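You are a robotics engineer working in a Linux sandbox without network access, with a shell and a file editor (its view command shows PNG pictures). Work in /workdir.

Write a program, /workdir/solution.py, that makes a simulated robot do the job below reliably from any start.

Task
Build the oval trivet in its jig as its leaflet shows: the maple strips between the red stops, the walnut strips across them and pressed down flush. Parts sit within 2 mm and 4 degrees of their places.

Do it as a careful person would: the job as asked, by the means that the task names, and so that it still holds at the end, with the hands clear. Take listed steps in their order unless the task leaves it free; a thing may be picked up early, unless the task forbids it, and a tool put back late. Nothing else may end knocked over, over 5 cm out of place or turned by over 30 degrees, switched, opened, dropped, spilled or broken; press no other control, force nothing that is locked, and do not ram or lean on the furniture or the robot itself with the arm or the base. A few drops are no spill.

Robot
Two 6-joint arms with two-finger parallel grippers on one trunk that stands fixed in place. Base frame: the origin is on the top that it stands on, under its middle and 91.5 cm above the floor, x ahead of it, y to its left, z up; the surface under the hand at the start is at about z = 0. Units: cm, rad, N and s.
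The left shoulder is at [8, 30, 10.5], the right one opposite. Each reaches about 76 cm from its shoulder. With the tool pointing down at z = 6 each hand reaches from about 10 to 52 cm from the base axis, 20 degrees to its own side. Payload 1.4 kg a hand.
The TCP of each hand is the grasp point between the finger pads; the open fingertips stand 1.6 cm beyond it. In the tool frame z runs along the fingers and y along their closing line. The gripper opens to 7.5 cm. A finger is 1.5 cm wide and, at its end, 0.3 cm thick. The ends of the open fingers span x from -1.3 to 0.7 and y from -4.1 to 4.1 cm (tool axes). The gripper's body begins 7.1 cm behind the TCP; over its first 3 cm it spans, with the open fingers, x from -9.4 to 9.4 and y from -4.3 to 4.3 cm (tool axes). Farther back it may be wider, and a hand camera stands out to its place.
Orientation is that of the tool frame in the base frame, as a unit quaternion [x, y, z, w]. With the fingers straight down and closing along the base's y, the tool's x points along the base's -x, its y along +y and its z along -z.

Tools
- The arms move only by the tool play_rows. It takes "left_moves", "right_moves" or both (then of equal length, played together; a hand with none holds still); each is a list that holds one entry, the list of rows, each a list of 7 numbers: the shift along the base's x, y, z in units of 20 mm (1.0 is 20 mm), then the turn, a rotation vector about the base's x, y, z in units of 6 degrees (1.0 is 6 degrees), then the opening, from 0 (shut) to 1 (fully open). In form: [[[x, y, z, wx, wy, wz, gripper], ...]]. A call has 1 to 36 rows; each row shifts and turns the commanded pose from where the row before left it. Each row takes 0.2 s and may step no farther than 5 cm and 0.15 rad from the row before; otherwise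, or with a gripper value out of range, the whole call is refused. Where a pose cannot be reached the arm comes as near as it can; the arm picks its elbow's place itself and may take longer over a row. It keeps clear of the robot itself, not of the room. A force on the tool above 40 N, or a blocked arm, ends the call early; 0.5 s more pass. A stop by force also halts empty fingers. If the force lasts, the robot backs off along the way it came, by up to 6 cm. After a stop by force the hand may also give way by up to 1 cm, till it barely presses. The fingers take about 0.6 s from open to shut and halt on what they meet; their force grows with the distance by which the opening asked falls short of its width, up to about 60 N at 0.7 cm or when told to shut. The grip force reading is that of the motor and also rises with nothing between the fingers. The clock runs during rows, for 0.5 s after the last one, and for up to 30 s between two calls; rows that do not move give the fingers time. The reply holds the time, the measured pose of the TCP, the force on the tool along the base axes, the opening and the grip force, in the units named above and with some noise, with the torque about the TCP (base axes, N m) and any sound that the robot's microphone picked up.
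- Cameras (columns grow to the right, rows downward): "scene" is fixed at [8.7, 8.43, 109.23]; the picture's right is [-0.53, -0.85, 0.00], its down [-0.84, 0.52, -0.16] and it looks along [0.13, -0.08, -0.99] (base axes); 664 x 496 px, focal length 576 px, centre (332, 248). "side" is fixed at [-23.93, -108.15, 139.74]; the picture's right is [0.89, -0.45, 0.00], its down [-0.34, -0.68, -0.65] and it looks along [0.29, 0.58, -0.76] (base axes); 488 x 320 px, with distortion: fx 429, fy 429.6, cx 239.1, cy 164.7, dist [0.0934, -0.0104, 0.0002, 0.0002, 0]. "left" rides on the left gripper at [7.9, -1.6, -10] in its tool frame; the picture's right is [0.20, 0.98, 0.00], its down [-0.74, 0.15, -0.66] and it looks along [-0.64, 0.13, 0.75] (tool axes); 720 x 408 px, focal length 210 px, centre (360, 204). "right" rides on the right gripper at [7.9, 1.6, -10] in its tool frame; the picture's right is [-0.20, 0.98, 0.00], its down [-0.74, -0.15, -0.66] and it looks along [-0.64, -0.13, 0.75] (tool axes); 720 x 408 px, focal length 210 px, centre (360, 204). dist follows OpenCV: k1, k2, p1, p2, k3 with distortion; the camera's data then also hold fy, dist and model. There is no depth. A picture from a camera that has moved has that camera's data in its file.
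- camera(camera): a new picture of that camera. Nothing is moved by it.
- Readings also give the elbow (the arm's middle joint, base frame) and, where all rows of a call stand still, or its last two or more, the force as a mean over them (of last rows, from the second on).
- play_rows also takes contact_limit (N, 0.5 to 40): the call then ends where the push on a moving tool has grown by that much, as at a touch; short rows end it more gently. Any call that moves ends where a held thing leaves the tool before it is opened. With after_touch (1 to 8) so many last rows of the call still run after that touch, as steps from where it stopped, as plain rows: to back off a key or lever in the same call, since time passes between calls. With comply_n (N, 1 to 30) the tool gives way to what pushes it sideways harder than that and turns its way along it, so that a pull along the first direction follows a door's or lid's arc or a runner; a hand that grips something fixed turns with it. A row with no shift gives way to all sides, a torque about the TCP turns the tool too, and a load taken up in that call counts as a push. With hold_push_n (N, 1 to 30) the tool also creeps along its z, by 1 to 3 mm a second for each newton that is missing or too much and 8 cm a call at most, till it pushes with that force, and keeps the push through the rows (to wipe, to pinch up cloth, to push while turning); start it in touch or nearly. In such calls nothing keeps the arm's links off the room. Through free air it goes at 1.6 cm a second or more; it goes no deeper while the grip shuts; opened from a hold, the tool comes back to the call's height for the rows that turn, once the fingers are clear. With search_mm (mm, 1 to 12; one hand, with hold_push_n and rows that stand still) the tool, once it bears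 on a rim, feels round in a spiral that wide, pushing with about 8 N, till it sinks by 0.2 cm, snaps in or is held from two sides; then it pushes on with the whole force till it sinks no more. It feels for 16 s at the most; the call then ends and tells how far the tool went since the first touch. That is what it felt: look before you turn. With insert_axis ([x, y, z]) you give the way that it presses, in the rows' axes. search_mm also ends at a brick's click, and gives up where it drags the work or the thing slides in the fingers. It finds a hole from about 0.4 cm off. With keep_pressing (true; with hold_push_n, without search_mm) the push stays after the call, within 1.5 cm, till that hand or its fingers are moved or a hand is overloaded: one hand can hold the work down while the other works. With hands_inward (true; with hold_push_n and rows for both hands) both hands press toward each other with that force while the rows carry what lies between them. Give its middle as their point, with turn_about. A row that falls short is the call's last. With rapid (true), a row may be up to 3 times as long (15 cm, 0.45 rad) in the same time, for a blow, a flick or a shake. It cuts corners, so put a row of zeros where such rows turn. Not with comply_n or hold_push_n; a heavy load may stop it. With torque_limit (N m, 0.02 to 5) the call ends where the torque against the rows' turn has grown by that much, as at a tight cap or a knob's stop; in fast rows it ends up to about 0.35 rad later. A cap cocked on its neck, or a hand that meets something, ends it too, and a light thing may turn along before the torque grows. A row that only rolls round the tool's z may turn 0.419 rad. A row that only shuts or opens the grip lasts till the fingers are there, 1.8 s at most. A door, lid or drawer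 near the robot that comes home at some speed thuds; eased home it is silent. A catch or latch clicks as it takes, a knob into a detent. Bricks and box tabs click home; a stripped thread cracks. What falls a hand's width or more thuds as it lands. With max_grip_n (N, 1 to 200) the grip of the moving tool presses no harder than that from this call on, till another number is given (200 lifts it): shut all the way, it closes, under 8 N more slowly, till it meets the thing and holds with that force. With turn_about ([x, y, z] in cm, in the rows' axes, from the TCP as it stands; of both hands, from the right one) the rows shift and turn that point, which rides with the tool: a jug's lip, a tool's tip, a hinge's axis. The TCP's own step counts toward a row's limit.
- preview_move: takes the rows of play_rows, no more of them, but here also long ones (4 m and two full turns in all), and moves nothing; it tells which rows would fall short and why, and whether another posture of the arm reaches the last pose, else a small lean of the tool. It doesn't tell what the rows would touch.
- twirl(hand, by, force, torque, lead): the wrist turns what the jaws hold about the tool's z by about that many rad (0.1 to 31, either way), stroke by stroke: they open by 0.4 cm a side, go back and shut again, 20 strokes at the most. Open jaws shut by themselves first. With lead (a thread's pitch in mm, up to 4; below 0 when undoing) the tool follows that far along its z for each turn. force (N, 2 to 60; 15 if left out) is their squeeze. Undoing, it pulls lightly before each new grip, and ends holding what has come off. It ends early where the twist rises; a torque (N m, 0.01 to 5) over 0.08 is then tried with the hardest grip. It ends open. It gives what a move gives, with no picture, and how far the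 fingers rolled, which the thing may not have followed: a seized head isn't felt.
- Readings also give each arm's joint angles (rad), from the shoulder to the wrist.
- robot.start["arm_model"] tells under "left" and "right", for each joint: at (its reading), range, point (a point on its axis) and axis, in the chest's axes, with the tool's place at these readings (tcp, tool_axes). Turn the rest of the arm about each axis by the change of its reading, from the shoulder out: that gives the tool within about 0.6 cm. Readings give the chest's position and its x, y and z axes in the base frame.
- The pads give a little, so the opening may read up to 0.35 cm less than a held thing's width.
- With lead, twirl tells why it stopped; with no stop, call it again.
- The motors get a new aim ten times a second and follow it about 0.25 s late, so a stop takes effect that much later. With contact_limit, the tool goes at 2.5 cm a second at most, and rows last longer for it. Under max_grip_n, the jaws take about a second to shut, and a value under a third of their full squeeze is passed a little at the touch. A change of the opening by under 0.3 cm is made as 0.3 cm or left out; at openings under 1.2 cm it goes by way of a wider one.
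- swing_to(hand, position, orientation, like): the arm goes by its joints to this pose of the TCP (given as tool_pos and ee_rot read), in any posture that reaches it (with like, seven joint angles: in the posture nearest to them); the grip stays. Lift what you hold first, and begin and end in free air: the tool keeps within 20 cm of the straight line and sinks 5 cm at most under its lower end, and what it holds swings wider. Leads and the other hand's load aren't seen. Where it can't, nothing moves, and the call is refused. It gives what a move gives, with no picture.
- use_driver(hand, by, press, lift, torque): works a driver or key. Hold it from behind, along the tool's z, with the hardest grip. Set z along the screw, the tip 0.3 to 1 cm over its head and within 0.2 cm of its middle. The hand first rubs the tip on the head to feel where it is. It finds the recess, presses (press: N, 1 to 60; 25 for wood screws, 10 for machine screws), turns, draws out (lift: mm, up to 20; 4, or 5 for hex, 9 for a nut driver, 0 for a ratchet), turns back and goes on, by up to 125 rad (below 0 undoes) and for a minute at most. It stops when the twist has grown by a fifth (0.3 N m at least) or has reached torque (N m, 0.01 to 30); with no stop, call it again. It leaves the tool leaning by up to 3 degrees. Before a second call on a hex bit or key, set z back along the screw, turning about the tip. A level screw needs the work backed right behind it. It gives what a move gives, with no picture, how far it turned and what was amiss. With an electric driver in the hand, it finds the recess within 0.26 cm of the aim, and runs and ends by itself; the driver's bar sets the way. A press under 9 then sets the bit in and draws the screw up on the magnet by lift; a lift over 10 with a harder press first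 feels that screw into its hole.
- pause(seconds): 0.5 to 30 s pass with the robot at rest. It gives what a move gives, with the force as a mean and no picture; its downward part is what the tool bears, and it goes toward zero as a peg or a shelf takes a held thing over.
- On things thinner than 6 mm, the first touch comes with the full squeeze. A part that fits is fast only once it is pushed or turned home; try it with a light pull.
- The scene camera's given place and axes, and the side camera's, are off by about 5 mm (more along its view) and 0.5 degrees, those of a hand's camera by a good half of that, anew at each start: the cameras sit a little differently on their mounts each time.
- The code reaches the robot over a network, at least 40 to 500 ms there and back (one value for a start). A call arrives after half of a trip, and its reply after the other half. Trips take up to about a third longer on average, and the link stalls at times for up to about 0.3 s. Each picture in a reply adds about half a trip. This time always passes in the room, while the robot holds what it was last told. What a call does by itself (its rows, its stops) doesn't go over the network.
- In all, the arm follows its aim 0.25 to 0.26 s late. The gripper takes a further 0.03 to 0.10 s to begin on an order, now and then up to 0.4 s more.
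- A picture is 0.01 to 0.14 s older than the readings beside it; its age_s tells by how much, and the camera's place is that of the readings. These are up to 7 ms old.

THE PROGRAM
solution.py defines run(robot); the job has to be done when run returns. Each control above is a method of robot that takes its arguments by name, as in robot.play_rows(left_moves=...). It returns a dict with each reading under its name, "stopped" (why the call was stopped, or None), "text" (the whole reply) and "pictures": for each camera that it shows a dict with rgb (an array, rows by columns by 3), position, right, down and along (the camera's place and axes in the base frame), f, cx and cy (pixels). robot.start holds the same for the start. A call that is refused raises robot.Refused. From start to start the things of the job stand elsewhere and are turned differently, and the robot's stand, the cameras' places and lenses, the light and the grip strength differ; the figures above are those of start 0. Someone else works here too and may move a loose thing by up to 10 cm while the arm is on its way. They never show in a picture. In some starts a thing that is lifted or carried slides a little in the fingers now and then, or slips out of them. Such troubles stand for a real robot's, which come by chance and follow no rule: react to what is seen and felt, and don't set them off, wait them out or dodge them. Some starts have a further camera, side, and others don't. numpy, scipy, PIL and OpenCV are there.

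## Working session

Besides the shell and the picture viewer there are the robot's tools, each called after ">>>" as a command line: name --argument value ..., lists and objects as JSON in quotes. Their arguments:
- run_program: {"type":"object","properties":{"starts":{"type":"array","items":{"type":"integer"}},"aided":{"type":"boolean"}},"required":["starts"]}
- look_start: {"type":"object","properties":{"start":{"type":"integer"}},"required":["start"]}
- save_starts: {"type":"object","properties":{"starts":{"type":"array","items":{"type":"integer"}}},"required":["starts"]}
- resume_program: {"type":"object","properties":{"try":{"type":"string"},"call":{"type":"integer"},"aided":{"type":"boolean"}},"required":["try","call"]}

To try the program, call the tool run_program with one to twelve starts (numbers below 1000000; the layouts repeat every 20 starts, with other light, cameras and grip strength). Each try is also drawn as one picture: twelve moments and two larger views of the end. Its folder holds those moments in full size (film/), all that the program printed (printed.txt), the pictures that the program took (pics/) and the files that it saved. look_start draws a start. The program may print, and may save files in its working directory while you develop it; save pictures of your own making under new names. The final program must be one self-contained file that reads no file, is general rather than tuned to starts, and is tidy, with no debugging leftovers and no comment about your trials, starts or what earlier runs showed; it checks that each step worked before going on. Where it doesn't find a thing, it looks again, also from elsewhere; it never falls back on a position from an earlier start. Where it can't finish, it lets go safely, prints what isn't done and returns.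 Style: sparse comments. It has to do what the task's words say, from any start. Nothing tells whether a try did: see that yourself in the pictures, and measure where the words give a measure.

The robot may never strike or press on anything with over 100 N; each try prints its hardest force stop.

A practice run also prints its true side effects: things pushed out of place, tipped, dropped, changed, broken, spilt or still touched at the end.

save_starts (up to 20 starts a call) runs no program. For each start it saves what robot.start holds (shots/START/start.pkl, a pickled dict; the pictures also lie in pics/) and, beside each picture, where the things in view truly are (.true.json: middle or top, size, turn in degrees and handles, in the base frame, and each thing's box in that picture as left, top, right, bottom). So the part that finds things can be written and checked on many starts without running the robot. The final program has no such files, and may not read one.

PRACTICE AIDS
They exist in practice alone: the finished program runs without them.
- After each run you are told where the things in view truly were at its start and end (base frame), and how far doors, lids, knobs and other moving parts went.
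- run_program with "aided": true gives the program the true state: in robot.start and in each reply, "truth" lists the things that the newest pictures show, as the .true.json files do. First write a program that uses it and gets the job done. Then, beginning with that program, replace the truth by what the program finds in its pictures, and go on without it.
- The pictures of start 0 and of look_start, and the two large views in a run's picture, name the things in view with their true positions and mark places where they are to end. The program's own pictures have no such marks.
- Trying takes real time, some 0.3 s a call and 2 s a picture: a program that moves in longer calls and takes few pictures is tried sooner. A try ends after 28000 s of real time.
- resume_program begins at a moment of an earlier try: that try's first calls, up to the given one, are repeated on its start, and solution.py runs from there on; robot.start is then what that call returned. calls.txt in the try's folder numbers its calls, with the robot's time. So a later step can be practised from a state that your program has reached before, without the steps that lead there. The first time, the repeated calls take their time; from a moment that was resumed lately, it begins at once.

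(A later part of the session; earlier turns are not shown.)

```bash
cd /workdir && ls && wc -l src/*.py && cat build.py && ls runs | tail -20
```

```text
build.py
dev
pics
runs
sets
shots
solution.py
src
start0
view
  225 src/1_model.py
  316 src/2_vision.py
  201 src/3_arm.py
   70 src/4_bench.py
  283 src/5_eyes.py
  344 src/6_job.py
   68 src/9_dev.py
 1507 total
import sys,re,glob
final='final' in sys.argv
parts=[open(f).read().rstrip('\n')+'\n' for f in sorted(glob.glob('/workdir/src/[1-8]_*.py'))]
s='\n\n'.join(parts)
if final:
    s=''.join(l for l in s.splitlines(True) if not l.rstrip().endswith('#dev')).replace('dev_steps(STEPS)','STEPS')
    assert 'dev_' not in s and 'note(' not in s
else:
    s+=open('/workdir/src/9_dev.py').read()
    for f in sys.argv[1:]: s+='\n'+open(f).read()
open('/workdir/solution.py','w').write(s)
compile(s,'solution.py','exec'); print(len(s.splitlines()),'lines')
007_start2
008_start1
009_start1
010_start0
010_start11
010_start12
011_start12
012_start0
012_start12
013_start1
013_start11
013_start3
013_start5
016_start2
016_start4
016_start6
016_start7
016_start8
016_start9
017_start4
```

```bash
cd /workdir && cat src/1_model.py src/2_vision.py
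```

```text
"""Builds the oval lattice trivet in its jig.

The scene camera finds the jig and the strips. The hand cameras then fit models of the jig, the
strips and the fingers to their pictures, and every grasp and insertion is steered by these fits.
Lengths are in cm, poses are 4 x 4 matrices.
"""
import collections
import functools
import itertools

import cv2
import numpy as np
from scipy.linalg import block_diag
from scipy.spatial.transform import Rotation

DEG = np.pi / 180
OTHER, GREY, GREEN, RED, MAPLE, WALNUT, FINGER = range(7)

PITCH, WIDE, HIGH, NOTCH, CHAMFER = 3.4, 1.2, 1.8, 1.24, 0.15
BOARD_TOP, JIG_TOP, STOP_TOP = 1.2, 2.6, 3.2
MAPLE_ROWS = {-2: 14.2, -1: 21.2, 0: 23.8, 1: 21.2, 2: 14.2}
NOTCHES = {14.2: 4, 21.2: 6, 23.8: 6, 10.6: 3, 17.2: 5, 20.0: 5}
# The leaflet's steps: wood, length and offset from the jig's middle in pitches.
STEPS = [(MAPLE, 23.8, 0), (MAPLE, 21.2, 1), (MAPLE, 21.2, -1), (MAPLE, 14.2, 2), (MAPLE, 14.2, -2),
         (WALNUT, 20.0, 0.5), (WALNUT, 20.0, -0.5), (WALNUT, 17.2, 1.5), (WALNUT, 17.2, -1.5),
         (WALNUT, 10.6, 2.5), (WALNUT, 10.6, -2.5)]
OPEN = 7.5
TIP = np.array([-0.1, 0, 1.5])


# ---------------------------------------------------------------- poses

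def pose(p=(0, 0, 0), turn=(0, 0, 0)):
    T = np.eye(4)
    T[:3, :3] = cv2.Rodrigues(np.array(turn, float))[0]
    T[:3, 3] = p
    return T


def frame(p, R):
    return pose(p, Rotation.from_matrix(R).as_rotvec())


def inv(T):
    return np.linalg.inv(T)


def apply(T, P):
    return np.asarray(P) @ T[:3, :3].T + T[:3, 3]


def difference(A, B):
    """The shift and the turn, in outer axes, that take B to A."""
    return np.r_[A[:3, 3] - B[:3, 3], Rotation.from_matrix(A[:3, :3] @ B[:3, :3].T).as_rotvec()]


def moved(T, step):
    out = pose(turn=step[3:]) @ T
    out[:3, 3] = T[:3, 3] + step[:3]
    return out


def leverage(r):
    """Takes a small shift and turn at one point to those at a point r from it."""
    return np.block([[np.eye(3), np.cross(np.eye(3), r).T], [np.zeros((3, 3)), np.eye(3)]])


def raised(T, by):
    return pose((0, 0, by)) @ T


def quarter(turns):
    return pose(turn=(turns * np.pi / 2, 0, 0))


def heading(T):
    return np.arctan2(T[1, 0], T[0, 0])


def tool_pose(tip, yaw=0.0, pitch=0.0):
    """The fingertips at `tip`, the camera facing `yaw` and the fingers leaning forward by `pitch`."""
    return pose(tip, (0, 0, yaw)) @ pose(turn=(0, np.pi - pitch, 0)) @ pose(-TIP)


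# ---------------------------------------------------------------- shapes

class Shape:
    """A solid given by its faces (corners counter-clockwise from outside) and their materials."""

    def __init__(self, faces):
        corners = [np.array(c, float) for c, _ in faces]
        self.material = np.array([m for _, m in faces])
        normal = np.array([np.cross(c, np.roll(c, -1, 0)).sum(0) for c in corners])
        self.normal = normal / np.linalg.norm(normal, axis=1, keepdims=True)
        self.start = np.vstack(corners)
        self.end = np.vstack([np.roll(c, -1, 0) for c in corners])
        self.face = np.repeat(np.arange(len(faces)), [len(c) for c in corners])
        self.cuts = np.r_[0, np.cumsum([len(c) for c in corners])]


def stack(levels, material):
    """Faces through rectangles (x0, x1, y0, y1, z) of rising z."""
    rings = []
    for x0, x1, y0, y1, z in levels:
        (x0, x1), (y0, y1) = sorted((x0, x1)), sorted((y0, y1))
        rings.append([(x0, y0, z), (x1, y0, z), (x1, y1, z), (x0, y1, z)])
    sides = [[lo[k - 1], lo[k], hi[k], hi[k - 1]] for lo, hi in zip(rings, rings[1:]) for k in range(4)]
    return [(corners, material) for corners in [rings[-1]] + sides]


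def stop_blocks():
    for (row, length), side in itertools.product(MAPLE_ROWS.items(), (1, -1)):
        x, y = row * PITCH, length / 2 + 0.05
        yield x - 1.15, x + 1.15, *sorted((side * y, side * (y + 0.7)))
        yield x - 1.15, x - 0.65, *sorted((side * y, side * (y - 0.8)))
        yield x + 0.65, x + 1.15, *sorted((side * y, side * (y - 0.8)))


BOARD, PLATE = (-12, 19, -38, 38), (-10.5, 10.5, -13, 13)


def place(step):
    """Where a step's strip belongs in the jig's frame."""
    wood, _, offset = step
    if wood == MAPLE:
        return pose((offset * PITCH, 0, JIG_TOP + HIGH / 2), (0, 0, np.pi / 2))
    return pose((0, offset * PITCH, JIG_TOP + HIGH / 2))


def jig_shape(done=()):
    (top, _), *sides = stack([(*PLATE, BOARD_TOP), (*PLATE, JIG_TOP)], GREY)
    faces = [(top, GREEN), *sides]
    for block in stop_blocks():
        bevelled = block + np.array([0.15, -0.15, 0.15, -0.15])
        faces += stack([(*block, JIG_TOP), (*block, STOP_TOP - 0.15), (*bevelled, STOP_TOP)], RED)
    for step in done:
        faces += [(apply(place(step), corners), wood) for corners, wood in strip_faces(*step[:2])]
    return Shape(faces)


def strip_faces(wood, length):
    """Along x and upright as in the trivet: maple is notched above, walnut below."""
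    h, w, n, c = HIGH / 2, WIDE / 2, NOTCH / 2, CHAMFER
    end = [(length / 2 - c, -h), (length / 2, c - h), (length / 2, h - c), (length / 2 - c, h)]
    outline = list(end)
    for x in ((NOTCHES[length] - 1) / 2 - np.arange(NOTCHES[length])) * PITCH:
        outline += [(x + n + c, h), (x + n, h - c), (x + n, 0), (x - n, 0), (x - n, h - c), (x - n - c, h)]
    outline += [(-x, z) for x, z in end[::-1]]
    if wood == WALNUT:
        outline = [(x, -z) for x, z in outline[::-1]]
    faces = [[(x, -w, z) for x, z in outline], [(x, w, z) for x, z in outline[::-1]]]
    for (x0, z0), (x1, z1) in zip(outline, outline[1:] + outline[:1]):
        faces.append([(x0, -w, z0), (x0, w, z0), (x1, w, z1), (x1, -w, z1)])
    return [(corners, wood) for corners in faces]


def finger_shape(width):
    levels = [(-8.3, 0.61, 0.42, 3.16, -7.0), (-3.0, 0.5, 0.13, 0.8, -1.09), (-0.7, 0.52, 0.0, 0.34, 1.46)]
    faces = []
    for side in (1, -1):
        faces += stack([(x0, x1, side * (width / 2 + y0), side * (width / 2 + y1), z)
                        for x0, x1, y0, y1, z in levels], FINGER)
    return Shape(faces)


HAND = Shape(stack([(-8, 8, -5, 5, -30), (-9, 9, -4.3, 4.3, -7), (-3, 0.5, -1.5, 1.5, -1.5)], FINGER))


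class Body:
    """A shape with a pose in the world, or in the camera's frame if it rides with the camera."""

    def __init__(self, shape, T, slack=None, rides=False):
        self.shape, self.T, self.slack, self.rides = shape, T, slack, rides
        self.match = self.tint = 0.0
        self.samples = 0


def slack(x, y, z, roll, pitch, yaw):
    """The covariance of a pose that may be off by so many cm and degrees in its own axes."""
    return np.diag([x, y, z, roll * DEG, pitch * DEG, yaw * DEG]) ** 2


FIXED = slack(*[1e-4] * 6)
LYING = slack(0.3, 0.3, 0.01, 0.2, 0.05, 2)
LEANING = slack(0.3, 0.3, 0.3, 6, 2, 2)
LANDED = slack(0.15, 0.15, 0.4, 1, 2, 1)
HELD = slack(0.1, 0.03, 0.06, 0.3, 0.4, 0.3)
SLID = slack(0.3, 0.04, 0.2, 0.7, 2, 0.5)
FLIP = pose(turn=(0, 0, np.pi))


@functools.lru_cache(None)
def strip_shape(wood, length, roll):
    return Shape([(apply(quarter(roll), corners), wood) for corners, _ in strip_faces(wood, length)])


class Strip:
    """A loose strip. T has x along it and z through its uppermost face; roll counts quarter turns from upright."""

    def __init__(self, wood, length, T=None):
        self.wood, self.length, self.T = wood, length, T
        self.roll, self.slack, self.match = 0, LYING, 0.0

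    @property
    def shape(self):
        return strip_shape(self.wood, self.length, self.roll)

    @property
    def size(self):
        return np.array([self.length, HIGH, WIDE] if self.roll % 2 else [self.length, WIDE, HIGH])

    @property
    def teeth(self):
        """Where it has its full height between two notches."""
        count, last = NOTCHES[self.length], self.length / 2 - 0.7
        return np.clip((np.arange(count + 1) - count / 2) * PITCH, -last, last)

    @property
    def ends(self):
        return np.outer((-0.5, 0.5), (self.length, 0, 0))

    def miss(self, goal):
        """How far it lies from a pose: along, across at both ends, and up at both ends."""
        a, b = sorted(apply(inv(goal) @ self.T, self.ends), key=lambda end: end[0])
        return np.array([(a[0] + b[0]) / 2, a[1], b[1], a[2], b[2]])
# ---------------------------------------------------------------- vision

OPPONENT = np.array([[0.2, 0.3, 0.1], [1, -1, 0], [0.4, 0.4, -0.8]], np.float32)


def ramp(x, low, high):
    return np.clip((x - low) / (high - low), 0, 1)


def in_front(P):
    """The part of a polygon that lies at least 1 cm before the camera."""
    out = []
    for a, b in zip(P, np.roll(P, -1, 0)):
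        if a[2] >= 1:
            out.append(a)
        if (a[2] >= 1) != (b[2] >= 1):
            out.append(a + (b - a) * (1 - a[2]) / (b[2] - a[2]))
    return np.array(out)


def sample(image, uv, border=cv2.BORDER_CONSTANT):
    return cv2.remap(image, uv.astype(np.float32), None, cv2.INTER_LINEAR, borderMode=border)


class Drawing:
    """The bodies as a view would show them: a face number and an inverse depth for each pixel."""

    def __init__(self, view, bodies):
        self.view, self.bodies = view, bodies
        self.label = np.zeros((view.height, view.width), np.int32)
        self.near = np.zeros(self.label.shape, np.float32)
        self.material = np.concatenate([[OTHER]] + [b.shape.material for b in bodies])
        self.normal = np.vstack([np.zeros(3)] + [b.shape.normal @ view.local(b)[:3, :3].T for b in bodies])
        self.owner = np.repeat(np.arange(-1, len(bodies)), [1] + [len(b.shape.normal) for b in bodies])
        U = ((np.arange(view.width) - view.centre[0]) / view.f).astype(np.float32)
        V = ((np.arange(view.height) - view.centre[1]) / view.f).astype(np.float32)[:, None]
        for i, body in enumerate(bodies):
            faces, cuts = np.flatnonzero(self.owner == i), body.shape.cuts
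            corners = apply(view.local(body), body.shape.start)
            plane = (self.normal[faces] * corners[cuts[:-1]]).sum(1)
            for k in np.flatnonzero(plane < -1e-3):
                P = corners[cuts[k]:cuts[k + 1]]
                P = in_front(P) if P[:, 2].min() < 1 else P
                if len(P) < 3:
                    continue
                uv = view.pixels(P)
                x0, y0 = np.maximum(uv.min(0), 0).astype(int)
                x1, y1 = np.minimum(uv.max(0) + 2, (view.width, view.height)).astype(int)
                if x1 <= x0 or y1 <= y0:
                    continue
                inside = np.zeros((y1 - y0, x1 - x0), np.uint8)
                cv2.fillPoly(inside, [np.round((uv - (x0, y0)) * 16).astype(np.int32)], 1, shift=4)
                a, b, c = (self.normal[faces[k]] / plane[k]).astype(np.float32)
                z = np.minimum(a * U[x0:x1] + b * V[y0:y1] + c, np.float32(1 / P[:, 2].min()))
                hit = (inside > 0) & (z > self.near[y0:y1, x0:x1])
                self.near[y0:y1, x0:x1][hit] = z[hit]
                self.label[y0:y1, x0:x1][hit] = faces[k]

    def colours(self, region=np.s_[::2, ::2]):
        """For each face, the picture's mean colour on all faces of its material and direction."""
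        alike = np.unique(np.c_[self.material, np.round(self.normal * 4)], axis=0, return_inverse=True)[1].ravel()
        faces, pixels = self.label[region].ravel(), self.view.image[region].reshape(-1, 3)
        sums = np.stack([np.bincount(faces, pixels[:, c], len(alike)) for c in range(3)], 1)
        counts = np.bincount(faces, minlength=len(alike))
        colour = 0
        for group, weight in ((self.material, 1e-3), (alike, 3)):
            same = (group[:, None] == group).astype(float)
            colour = (same @ sums + weight * colour) / (same @ counts + weight)[:, None]
        return colour

    def misfit(self, region):
        """How much of the picture's variance in a region the faces' colours leave unexplained."""
        return ((self.view.image[region] - self.colours(region)[self.label[region]]) ** 2).sum(1).mean()

    def outline(self, i):
        """Points on a body's visible edges: their normals, the faces on both sides, and their worth.

        The points of one edge tend to err together, so those of a long edge count for less."""
        view, shape = self.view, self.bodies[i].shape
        face = np.flatnonzero(self.owner == i)[shape.face]
        A, B = (apply(view.local(self.bodies[i]), P) for P in (shape.start, shape.end))
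        edge = np.flatnonzero(((self.normal[face] * A).sum(1) < 0) & (np.maximum(A[:, 2], B[:, 2]) > 2))
        span = np.linalg.norm(A[edge] - B[edge], axis=1) * view.f / np.maximum((A + B)[edge, 2] / 2, 10)
        count = np.ceil(span / 4).astype(int)
        t = (np.arange(count.sum()) - np.repeat(np.cumsum(count) - count, count) + 0.5) / np.repeat(count, count)
        edge = np.repeat(edge, count)
        along = B[edge] - A[edge]
        P = A[edge] + t[:, None] * along
        uv = view.pixels(P)
        tangent = (view.pixels(P + 1e-3 * along) - uv) * 1e3
        span = np.linalg.norm(tangent, axis=1) + 1e-9
        normal = np.c_[-tangent[:, 1], tangent[:, 0]] / span[:, None]
        ok = (P[:, 2] > 2) & (uv > 4).all(1) & (uv < (view.width - 5, view.height - 5)).all(1)
        ok &= span * np.minimum(t, 1 - t) > 1.5
        edge, face, P, uv, normal = edge[ok], face[edge][ok], P[ok], uv[ok], normal[ok]
        deeper, inside, outside = (tuple(np.round(uv + d * normal).astype(int).T[::-1]) for d in (-3.5, -1.6, 1.8))
        beyond = self.label[outside]
        ok = (self.label[inside] == face) & (self.near[outside] * P[:, 2] < 1.02)
        ok &= (self.label[deeper] == face) | (self.material[face] != WALNUT)
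        faint = ((self.normal[face] * self.normal[beyond]).sum(1) > 0.6) | np.isin(self.material[face], (RED, FINGER))
        ok &= (self.material[face] != self.material[beyond]) | ~faint
        worth = 2 / (1 + np.bincount(edge[ok], minlength=1)[edge[ok]] / 4) * np.where(beyond[ok], 1, 0.3)
        return P[ok], normal[ok], face[ok], beyond[ok], worth


class View:
    """One picture with the pose T of its camera."""

    def __init__(self, picture, rows=None):
        self.rgb = np.asarray(picture["rgb"])[:rows].astype(np.float32)
        self.height, self.width = self.rgb.shape[:2]
        self.f = float(picture["f"])
        self.centre = np.array([picture["cx"], picture["cy"]]) - 0.5
        self.T = frame(picture["position"], np.array([picture[k] for k in ("right", "down", "along")]).T)
        self.image = cv2.GaussianBlur(self.rgb @ OPPONENT.T, (0, 0), 0.7)
        self.log = np.log(cv2.GaussianBlur(self.rgb, (0, 0), 0.8) + 2)
        self.maps, self.grey, self.free = {}, None, None

    def pixels(self, P):
        return self.f * P[..., :2] / np.maximum(P[..., 2:], 0.1) + self.centre

    def project(self, P):
        return self.pixels(apply(inv(self.T), P))

    def local(self, body):
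        return body.T if body.rides else inv(self.T) @ body.T

    def classify(self, grey):
        """How much each pixel looks like each material, given the kit board's grey."""
        self.grey = grey
        r, g, b = np.moveaxis(self.log - grey, 2, 0)
        red, yellow = r - g, g - b
        self.maps = {
            GREEN: ramp(-red, 0.04, 0.1) * ramp(yellow, 0, 0.06),
            RED: ramp(red, 0.4, 0.6) * ramp(r, -0.9, -0.6),
            MAPLE: ramp(yellow, 0.13, 0.19) * ramp(red, -0.01, 0.04) * ramp(-red, -0.24, -0.18) * ramp(g, -0.6, -0.3),
            WALNUT: ramp(red, 0.11, 0.2) * ramp(-g, -0.25, -0.05) * (1 - ramp(red, 0.45, 0.6) * ramp(r, -0.9, -0.6))}

    def board_grey(self, bodies):
        """The median colour of the kit board, or None where too little of it shows."""
        drawing = Drawing(self, bodies)
        board = drawing.material[drawing.label] == GREY
        return np.median(self.log[board], 0) if board.sum() > 2000 else None

    def edge_shifts(self, P, normal, step, reach):
        """How far along its normal the expected colour step lies from each point, and how clearly."""
        size = np.linalg.norm(step, axis=1) + 1e-6
        offsets = np.arange(-reach - 2, reach + 3)
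        line = self.pixels(P)[:, None] + offsets[:, None] * normal[:, None]
        tangent = (normal[:, ::-1] * (1, -1))[:, None]
        profile = sum(sample(self.image, line + a * tangent, cv2.BORDER_REPLICATE) for a in (-1, 0, 1)) / 3
        slope = profile[:, 2:] - profile[:, :-2]
        like = np.einsum("nkc,nc->nk", slope, step / size[:, None])
        unlike = np.sqrt(np.maximum((slope ** 2).sum(2) - like ** 2, 0))
        peak = (like[:, 1:-1] >= like[:, :-2]) & (like[:, 1:-1] > like[:, 2:])
        score = np.minimum(like - 0.7 * unlike, 0.7 * size[:, None])[:, 1:-1] * peak
        score *= np.exp(-0.5 * (offsets[2:-2] / (reach + 0.5)) ** 2)
        best, row = score.argmax(1), np.arange(len(P))
        a, b, c = like[row, best], like[row, best + 1], like[row, best + 2]
        shift = offsets[best + 2] + np.clip(0.5 * (a - c) / np.minimum(a - 2 * b + c, -1e-6), -0.5, 0.5)
        found = (score[row, best] > np.maximum(1.2, 0.12 * size)) & (size > 2)
        return shift, found * np.clip(b / 10, 0, 1)

    def fit(self, bodies, camera_slack=FIXED, reaches=(6, 4, 2, 2)):
        """Moves the camera and the bodies that have slack till the models' edges lie on the picture's."""
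        free = [i for i, b in enumerate(bodies) if b.slack is not None]
        stiffness = 1.5 * block_diag(inv(camera_slack), *(inv(bodies[i].slack) for i in free))
        total = np.zeros(len(stiffness))
        for reach in reaches:
            drawing = Drawing(self, bodies)
            P, normal, inner, outer, worth = map(np.concatenate, zip(*map(drawing.outline, range(len(bodies)))))
            if not len(P):
                return
            owner, colour = drawing.owner[inner], drawing.colours()
            shift, weight = self.edge_shifts(P, normal, colour[outer] - colour[inner], reach)
            pull = self.f * np.c_[normal / P[:, 2:], -(normal * P[:, :2]).sum(1) / P[:, 2] ** 2]
            J = np.zeros((len(P), len(total)))
            J[:, :6] = -np.c_[pull, np.cross(P, pull)] * np.array([not b.rides for b in bodies])[owner, None]
            for k, i in enumerate(free, 1):
                T, own = self.local(bodies[i]), owner == i
                g = pull[own] @ T[:3, :3]
                J[own, 6 * k:6 * k + 6] = np.c_[g, np.cross(apply(inv(T), P[own]), g)]
            step = np.zeros(len(total))
            for scale in np.array([2, 1, 1, 0.6, 0.6]) * max(reach / 2, 1):
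                JW = J.T * (worth * weight / (1 + ((shift - J @ step) / scale) ** 2) ** 2)
                step = np.linalg.solve(JW @ J + stiffness, JW @ shift - stiffness @ total)
            total += step
            self.T = self.T @ pose(step[:3], step[3:6])
            for k, i in enumerate(free, 1):
                bodies[i].T = bodies[i].T @ pose(step[6 * k:6 * k + 3], step[6 * k + 3:6 * k + 6])
        good = (weight > 0) * np.exp(-0.5 * ((shift - J @ step) / (0.7 + 0.02 * self.f / P[:, 2])) ** 2)
        for i, body in enumerate(bodies):
            body.samples = int((owner == i).sum())
            body.match = float(good[owner == i].sum() / max(body.samples, 1))
            if body.shape.material[0] in self.maps:
                shown = (drawing.owner == i)[drawing.label]
                body.tint = float(self.maps[body.shape.material[0]][shown].sum() / max(shown.sum(), 1))

    def misfits(self, rivals, others):
        """How badly each of several models of one thing explains the picture's colours."""
        drawings = [Drawing(self, [body] + others) for body in rivals]
        region = np.any([drawing.owner[drawing.label] == 0 for drawing in drawings], 0)
        region = cv2.dilate(region.astype(np.uint8), np.ones((3, 3))) > 0
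        return np.log([drawing.misfit(region) if region.sum() > 200 else 1 for drawing in drawings])

    def compare(self, rivals, others):
        """Fits rival models of one thing among the others, and scores them by their edges and colours."""
        for body in rivals:
            self.fit([body] + others, reaches=(4, 3, 2, 2))
        return np.array([body.match for body in rivals]) - 0.5 * self.misfits(rivals, others)

    def scan(self, body, others, step, count):
        """Shifts a model by up to `count` steps either way, to where it explains the picture best."""
        counts = np.arange(-count, count + 1)
        tries = [Body(body.shape, body.T @ pose(shift)) for shift in np.outer(counts, step)]
        misfits = self.misfits(tries, others)
        if step[0] == PITCH: note("  pitches", (misfits - misfits[count]).round(2))  #dev
        body.T = tries[np.argmin(misfits + 0.02 * (counts != 0))].T

    def search(self, bodies, chosen, T, spread):
        """The motion, drawn from a spread about frame T, that best lays the chosen bodies on their colours."""
        drawing = Drawing(self, bodies)
        material, near = drawing.material[drawing.label], drawing.near
        mine = np.isin(drawing.owner, [bodies.index(b) for b in chosen])[drawing.label]
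        clouds = []
        for kind, likeness in self.maps.items():
            own = mine & (material == kind)
            if own.sum() < 60:
                continue
            grown = cv2.dilate(near * own, np.ones((13, 13), np.uint8))
            rim = (grown > 0) & (material != kind) & (material != FINGER)
            points, weights = [], []
            for mask, depth, sign in ((own, near, 1), (rim, grown, -0.7)):
                v, u = (x[::mask.sum() // 200 + 1] for x in np.nonzero(mask))
                points.append(np.c_[(np.c_[u, v] - self.centre) / self.f, np.ones(len(u))] / depth[v, u, None])
                weights.append(np.full(len(u), sign / max(len(u), 1)))
            clouds.append((likeness, apply(inv(T) @ self.T, np.vstack(points)), np.concatenate(weights)))
        random, mean, cloud = np.random.default_rng(0), np.zeros(6), spread
        for blur in (6, 4, 3, 2, 1.5, 1, 1):
            steps = random.multivariate_normal(mean, cloud, 400)
            score = -0.004 * (steps @ inv(spread) * steps).sum(1)
            for likeness, P, weights in clouds:
                Q = apply(inv(self.T) @ T, P + steps[:, None, :3] + np.cross(steps[:, None, 3:], P))
                score += sample(cv2.GaussianBlur(likeness, (0, 0), blur), self.pixels(Q)) @ weights
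            best = steps[np.argsort(-score)[:30]]
            mean, cloud = best.mean(0), 1.3 * np.cov(best.T) + 0.002 * spread
        return T @ pose(mean[:3], mean[3:]) @ inv(T)


CELL = 0.25


def plan_points(T, box, z):
    """World points of a grid over the box (x0, x1, y0, y1) of frame T, rows along x."""
    X, Y = np.meshgrid(np.arange(box[0], box[1], CELL), np.arange(box[2], box[3], CELL), indexing="ij")
    return apply(T, np.stack([X, Y, np.full_like(X, z)], -1))


def find_jig(view):
    """The jig's pose, from the pattern of red stops on green."""
    points = plan_points(np.eye(4), (0, 65, -45, 45), 3)
    uv = view.project(points)
    redness = sample(view.log[..., 0] - view.log[..., 1], uv)
    plan = ramp(redness - cv2.medianBlur((redness * 100 + 100).clip(0, 255).astype(np.uint8), 21) / 100 + 1, 0.25, 0.6)
    X, Y = np.meshgrid(*[np.arange(-64, 65) * CELL] * 2, indexing="ij")
    best = (-9, None)
    for yaw in np.arange(-60, 61, 2) * DEG:
        x, y = X * np.cos(yaw) + Y * np.sin(yaw), Y * np.cos(yaw) - X * np.sin(yaw)
        pattern = np.zeros(X.shape, np.float32)
        for x0, x1, y0, y1 in stop_blocks():
            pattern[(x > x0) & (x < x1) & (y > min(y0, y1)) & (y < max(y0, y1))] = 1
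        pattern = cv2.GaussianBlur(pattern, (0, 0), 1)
        score = cv2.matchTemplate(plan.astype(np.float32), pattern - pattern.mean(), cv2.TM_CCORR) / (pattern ** 2).sum()
        if score.max() > best[0]:
            i, j = np.unravel_index(score.argmax(), score.shape)
            best = score.max(), pose((*points[i + 64, j + 64, :2], 0), (0, 0, yaw))
    return best[1] if best[0] > 0.3 else None


def find_bars(plan, unknown, points, lengths):
    """Lays bars of the given lengths on a top view of one wood, best first: (length, middle, yaw)."""
    rows, columns = plan.shape
    size = int(np.hypot(rows, columns))
    turned = []
    for angle in np.arange(-90, 90, 1.5):
        M = cv2.getRotationMatrix2D((columns / 2, rows / 2), -angle, 1)
        corners = np.array([(0, 0, 1), (columns, 0, 1), (0, rows, 1), (columns, rows, 1)]) @ M.T
        M[:, 2] -= corners.min(0)
        turned.append((M, tuple(np.minimum(np.ptp(corners, axis=0), size).astype(int))))
    plan, unknown, lengths, bars = plan.copy(), unknown.copy(), list(lengths), []
    while lengths:
        gain = (plan - 0.45) * (1 - unknown)
        peaks = []
        for M, shape in turned:
            band = cv2.blur(cv2.warpAffine(gain, M, shape, borderValue=-0.45), (5, 1))
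            flank = np.minimum(np.roll(band, 7, 1), np.roll(band, -7, 1))
            ridge = band - 0.7 * np.maximum(flank, 0)
            for length in set(lengths):
                n = 2 * int(length / CELL / 2) + 1
                inside = cv2.boxFilter(ridge, -1, (1, n), normalize=False)
                beyond = cv2.boxFilter(np.maximum(ridge, 0), -1, (1, 7), normalize=False)
                score = inside - np.roll(beyond, n // 2 + 5, 0) - np.roll(beyond, -n // 2 - 4, 0)
                _, top, _, at = cv2.minMaxLoc(score)
                peaks.append((top, length, at, M))
        top, length, at, M = max(peaks, key=lambda p: p[0])
        if top < 0.1 * length / CELL:
            break
        half = length / CELL / 2
        ends = np.array([(at[0], at[1] + s * half, 1) for s in (-1, 1)]) @ cv2.invertAffineTransform(M).T
        cv2.line(unknown, *(tuple(np.round(e).astype(int).tolist()) for e in ends), 1, 7)
        world = points[0, 0] + ends[:, 1:] * (points[1, 0] - points[0, 0]) + ends[:, :1] * (points[0, 1] - points[0, 0])
        bars.append((length, world.mean(0), np.arctan2(*(world[1] - world[0])[1::-1])))
        lengths.remove(length)
    return bars
```

```bash
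cd /workdir && cat src/3_arm.py src/4_bench.py
```

```text
# ---------------------------------------------------------------- arms

JOINTS = [0, 1, 3, 4, 5, 6]


class Setback(Exception):
    """Something is not as expected; look again and retry."""


class Unfinished(Exception):
    """The job can't be completed."""


class Chain:
    """An arm's kinematics."""

    def __init__(self, start, side):
        model = {key: np.array(value) for key, value in start["arm_model"][side].items()}
        chest = frame(start["chest position"], np.array(start["chest axes"]).T)
        self.zero, self.limits = model["at"][JOINTS], model["range"][JOINTS]
        self.points, self.axes = apply(chest, model["point"][JOINTS]), model["axis"][JOINTS] @ chest[:3, :3].T
        self.axes /= np.linalg.norm(self.axes, axis=1, keepdims=True)
        self.tool = chest @ frame(model["tcp"], model["tool_axes"].T)

    def forward(self, q):
        """The tool's pose, its Jacobian and the joints' places."""
        T, points, axes = np.eye(4), [], []
        for point, axis, angle in zip(self.points, self.axes, q - self.zero):
            points.append(apply(T, point))
            axes.append(T[:3, :3] @ axis)
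            turn = pose(turn=axis * angle)
            turn[:3, 3] = point - turn[:3, :3] @ point
            T = T @ turn
        T = T @ self.tool
        return T, np.c_[np.cross(axes, T[:3, 3] - np.array(points)), axes].T, np.array(points)

    def bearing(self, p):
        return np.arctan2(p[1] - self.points[0, 1], p[0] - self.points[0, 0])

    def solve(self, T):
        """Joint angles for a pose, and how far they stay inside their limits."""
        q, weight = self.zero.copy(), np.array([1, 1, 1, 20, 20, 20])
        q[0] = self.axes[0, 2] * self.bearing(T[:3, 3])
        for _ in range(25):
            at, J, _ = self.forward(q)
            error, J = difference(T, at) * weight, J * weight[:, None]
            if np.abs(error).max() < 0.02:
                return q, min((q - self.limits[:, 0]).min(), (self.limits[:, 1] - q).min())
            step = np.linalg.solve(J.T @ J + 0.5 * np.eye(6), J.T @ error)
            q = q + step / max(1, np.abs(step).max() / 0.6)
        return q, -1.0


class Bias:
    """Learns how far the tool truly is from its readings, as a Gaussian process over the joint angles."""

    def __init__(self, chain):
        self.chain, self.seen, self.errors = chain, [], []

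    def features(self, T):
        q = self.chain.solve(T)[0]
        J = self.chain.forward(q)[1]
        world = leverage(T[:3, 3] - (30, 0, 0)) @ np.sqrt(slack(1.2, 1.2, 0.4, 0.4, 0.4, 0.7))
        tool = block_diag(T[:3, :3], T[:3, :3]) @ np.sqrt(slack(0.2, 0.2, 0.2, 0.4, 0.4, 0.4))
        return q, np.c_[J * 1.8 * DEG, world, tool], np.c_[J * 0.4 * DEG, np.eye(6, 3) * 0.1]

    @staticmethod
    def kernel(rows, columns):
        (p, A, a), (q, B, b) = (map(np.array, zip(*side)) for side in (rows, columns))
        alike = np.exp(-((p[:, None] - q) ** 2).sum(2) / 0.7)
        return np.vstack(A) @ np.vstack(B).T + np.vstack(a) @ np.vstack(b).T * np.kron(alike, np.ones((6, 6)))

    @staticmethod
    def play(features):
        return 0.15 * features[2] @ features[2].T

    def learn(self, reading, true):
        here = self.features(reading)
        keep = [i for i, old in enumerate(self.seen) if np.abs(old[0] - here[0]).max() > 0.04][-50:]
        self.seen = [self.seen[i] for i in keep] + [here]
        self.errors = [self.errors[i] for i in keep] + [difference(true, reading)]
        self.weights = inv(self.kernel(self.seen, self.seen) + block_diag(*map(self.play, self.seen)))

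    def predict(self, reading):
        """The shift and turn from the read pose to the true one, and their covariance."""
        here = self.features(reading)
        spread = self.kernel([here], [here]) + 2 * self.play(here)
        if not self.seen:
            return np.zeros(6), spread
        k = self.kernel([here], self.seen)
        k[:, -6:] += self.play(self.seen[-1]) * np.exp(-((here[0] - self.seen[-1][0]) ** 2).sum() / 0.05)
        return k @ self.weights @ np.concatenate(self.errors), spread - k @ self.weights @ k.T


class Arm:
    """Moves one hand through true poses. T is the best guess of the tool's true pose."""

    def __init__(self, robot, side):
        self.robot, self.side = robot, side
        self.chain = Chain(robot.start, side)
        self.bias = Bias(self.chain)
        self.read(robot.start)
        self.sent, self.lead, self.opening = self.reading, np.zeros(6), OPEN
        self.given_mount = self.mount = inv(self.reading) @ View(robot.start["pictures"][side]).T
        self.grey = self.held = self.hold = None
        self.parked = False

    def read(self, reply):
        self.reading = frame(reply[self.side + "_tool_pos"], Rotation.from_quat(reply[self.side + "_ee_rot"]).as_matrix())
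        self.width = reply[self.side + "_grip_width"]
        self.T = moved(self.reading, self.bias.predict(self.reading)[0])
        self.force = np.array(reply[self.side + "_ft_force"])  #dev

    @property
    def tip(self):
        return apply(self.T, TIP)

    @property
    def lag(self):
        """How far the tool is held back from its command, beyond what it trails in free air."""
        return difference(self.sent, self.reading) - self.lead

    def to_reading(self, T):
        guess = moved(T, -difference(self.T, self.reading))
        return moved(T, -self.bias.predict(guess)[0])

    def reaches(self, *poses):
        """Whether the joints have room to spare at all these true poses, with the camera clear of the shoulder."""
        error = difference(self.T, self.reading)
        return all(np.linalg.norm(apply(T, (8.5, 0, -11)) - self.chain.points[1]) > 9
                   and self.chain.solve(moved(T, -error))[1] > 5 * DEG for T in poses)

    def lowest(self, T):
        points = [TIP, *apply(self.hold, self.held.ends)] if self.held else [TIP]
        return apply(T, points)[:, 2].min()

    def leg(self, A, B, stride):
        """Steps of at most `stride` cm that ease from A to B: straight, or by the joints where the hand turns far."""
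        whole, count = difference(B, A), 2
        swing = np.linalg.norm(whole[3:]) > 0.8
        if swing:
            (a, room_a), (b, room_b) = self.chain.solve(A), self.chain.solve(B)
            swing = min(room_a, room_b) > -0.1
        while count < 200:
            poses = []
            for share in (1 - np.cos(np.linspace(0, np.pi, count + 1)[1:-1])) / 2:
                T = self.chain.forward(a + share * (b - a))[0] if swing else moved(A, share * whole)
                floor = (1 - share) * self.lowest(A) + share * self.lowest(B)
                poses.append(raised(T, swing * max(floor - self.lowest(T), 0)))
            steps = np.array(list(map(difference, poses + [B], [A] + poses)))
            longest = np.linalg.norm(steps.reshape(-1, 2, 3) * [[1], [30]], axis=2).max() / stride
            if longest <= 1:
                return list(steps) if longest > 0.003 else []
            count = int(count * longest) + 1
        raise Setback("no path was found")

    def move(self, *path, opening=None, stride=4.0, wait=2, touching=False):
        """Moves through the poses. Unless a touch is meant, a stop is a setback."""
        self.opening = self.opening if opening is None else opening
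        goals = [moved(self.to_reading(T), self.lead) for T in path]
        steps = [step for A, B in zip([self.sent] + goals, goals) for step in self.leg(A, B, stride)]
        steps += [np.zeros(6)] * wait
        self.parked = False
        for first in range(0, len(steps), 36):
            part = steps[first:first + 36]
            rows = [[*map(float, step / ([2] * 3 + [6 * DEG] * 3)), float(self.opening / OPEN)] for step in part]
            try:
                reply = self.robot.play_rows(**{self.side + "_moves": [rows]})
            except self.robot.Refused as refusal:
                raise Setback(f"a move was refused: {refusal}")
            self.read(reply)
            dev_sound(reply)  #dev
            if reply["stopped"] or "out of reach" in reply["text"]:
                note("STOPPED", self.side, reply["stopped"], [l for l in reply["text"].split("\n") if "reach" in l])  #dev
                self.sent = moved(self.reading, self.lead)
                if touching:
                    return
                raise Setback(reply["stopped"] or "out of reach")
            for step in part:
                self.sent = moved(self.sent, step)
        if not touching:
            self.lead = difference(self.sent, self.reading)

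    def grip(self, opening):
        self.move(opening=opening, wait=4, touching=True)

    def view(self):
        """A picture of the hand camera at its likeliest pose, and the covariance of that pose."""
        view = View(self.robot.camera(camera=self.side)["pictures"][self.side], rows=270)
        self.reading = view.T @ inv(self.given_mount)
        error, spread = self.bias.predict(self.reading)
        self.T = moved(self.reading, error)
        view.T = self.T @ self.mount
        A = block_diag(view.T[:3, :3], view.T[:3, :3]).T @ leverage(view.T[:3, 3] - self.T[:3, 3])
        return view, A @ spread @ A.T

    def learn(self, view):
        self.T = view.T @ inv(self.mount)
        self.bias.learn(self.reading, self.T)


# ---------------------------------------------------------------- what stands where

class Bench:
    """The kit board, the jig with the strips that are in it, and the loose strips."""

    def __init__(self):
        self.board = Body(Shape(stack([(*BOARD, 0), (*BOARD, BOARD_TOP)], GREY)), None, slack(0.04, 0.04, *[1e-3] * 3, 0.05))
        self.jig = Body(jig_shape(), None, slack(0.1, 0.1, *[1e-3] * 3, 0.2))
        self.loose, self.done = [], []

    @property
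    def step(self):
        """The first step of the leaflet that isn't done."""
        return next((step for step in dev_steps(STEPS) if step not in self.done), None)

    def goal(self, step):
        return self.jig.T @ place(step)

    def record(self, done):
        self.done, self.jig.shape = done, jig_shape(done)

    def solids(self, without):
        """Poses and sizes of the boxes that stand on the table."""
        blocks = [(self.board, BOARD, BOARD_TOP), (self.jig, PLATE, JIG_TOP)]
        for body, (x0, x1, y0, y1), top in blocks + [(self.jig, block, STOP_TOP) for block in stop_blocks()]:
            yield body.T @ pose(((x0 + x1) / 2, (y0 + y1) / 2, top / 2)), np.array([x1 - x0, y1 - y0, top])
        for step in self.done:
            yield self.goal(step), np.array([step[1], WIDE, HIGH])
        for strip in self.loose:
            if strip not in without:
                yield strip.T, strip.size

    def ground(self, points, without=()):
        """The height of whatever is uppermost at each point."""
        top = np.zeros(points.shape[:-1])
        for T, size in self.solids(without):
            offset = (points - T[:3, 3]) * (1, 1, 0)
            offset[..., 2] = (size[2] / 2 - offset @ T[:3, 2]) / T[2, 2]
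            over = (np.abs(offset @ T[:3, :2]) <= size[:2] / 2).all(-1)
            top = np.maximum(top, over * (offset[..., 2] + T[2, 3]))
        return top

    def settle(self, strip, middle, yaw, topmost=False):
        """Rests a strip on the bench, and if `topmost` also on any loose strip that it crosses."""
        along, flat = np.linspace(-0.5, 0.5, 60) * strip.length, pose((*middle[:2], 0), (0, 0, yaw))
        under = self.ground(apply(flat, along[:, None] * (1, 0, 0)), [strip] if topmost else self.loose)
        slopes = np.linspace(-0.4, 0.4, 161)
        heights = (under - slopes[:, None] * along).max(1) + strip.size[2] / 2
        strip.T = flat @ pose((0, 0, heights.min()), (0, -np.arctan(slopes[heights.argmin()]), 0))
        strip.slack = LYING if np.ptp(under) < 0.05 else LEANING

    def finger_room(self, strip, T, tip):
        """How far each finger can stand off from a strip, with the fingertips at `tip` in its frame T."""
        x, y = np.meshgrid([-1.0, -0.4, 0.3, 1.0, 1.6], np.arange(0.1, 2.7, 0.1), indexing="ij")
        room = []
        for side in (1, -1):
            points = apply(T, np.stack([tip[0] + x, side * (strip.size[1] / 2 + y), tip[2] + np.maximum(x - 1, 0)], -1))
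            blocked = self.ground(points, [strip]) > points[..., 2] - 0.2
            room.append((y[blocked].min(initial=2.6) - 0.6) / 2)
        return np.array(room)

    def free_spots(self, strip, near):
        """Poses on the board with room all round for a strip, nearest first."""
        x, y = np.meshgrid(np.linspace(-1, 1, 40) * (strip.length / 2 + 0.8), np.linspace(-2.4, 2.4, 7))
        footprint = np.c_[x.ravel(), y.ravel(), 0 * x.ravel()]
        spots = [self.board.T @ pose((x, y, BOARD_TOP + strip.size[2] / 2), (0, 0, yaw * DEG))
                 for x in range(-6, 15, 2) for y in range(-35, 36) for yaw in (0, 45, 90, 135)]
        heights = self.ground(np.array([apply(T, footprint) for T in spots]))
        spots = [T for T, under in zip(spots, heights) if np.abs(under - BOARD_TOP).max() < 0.05]
        return sorted(spots, key=lambda T: np.linalg.norm(T[:2, 3] - near[:2]))
```

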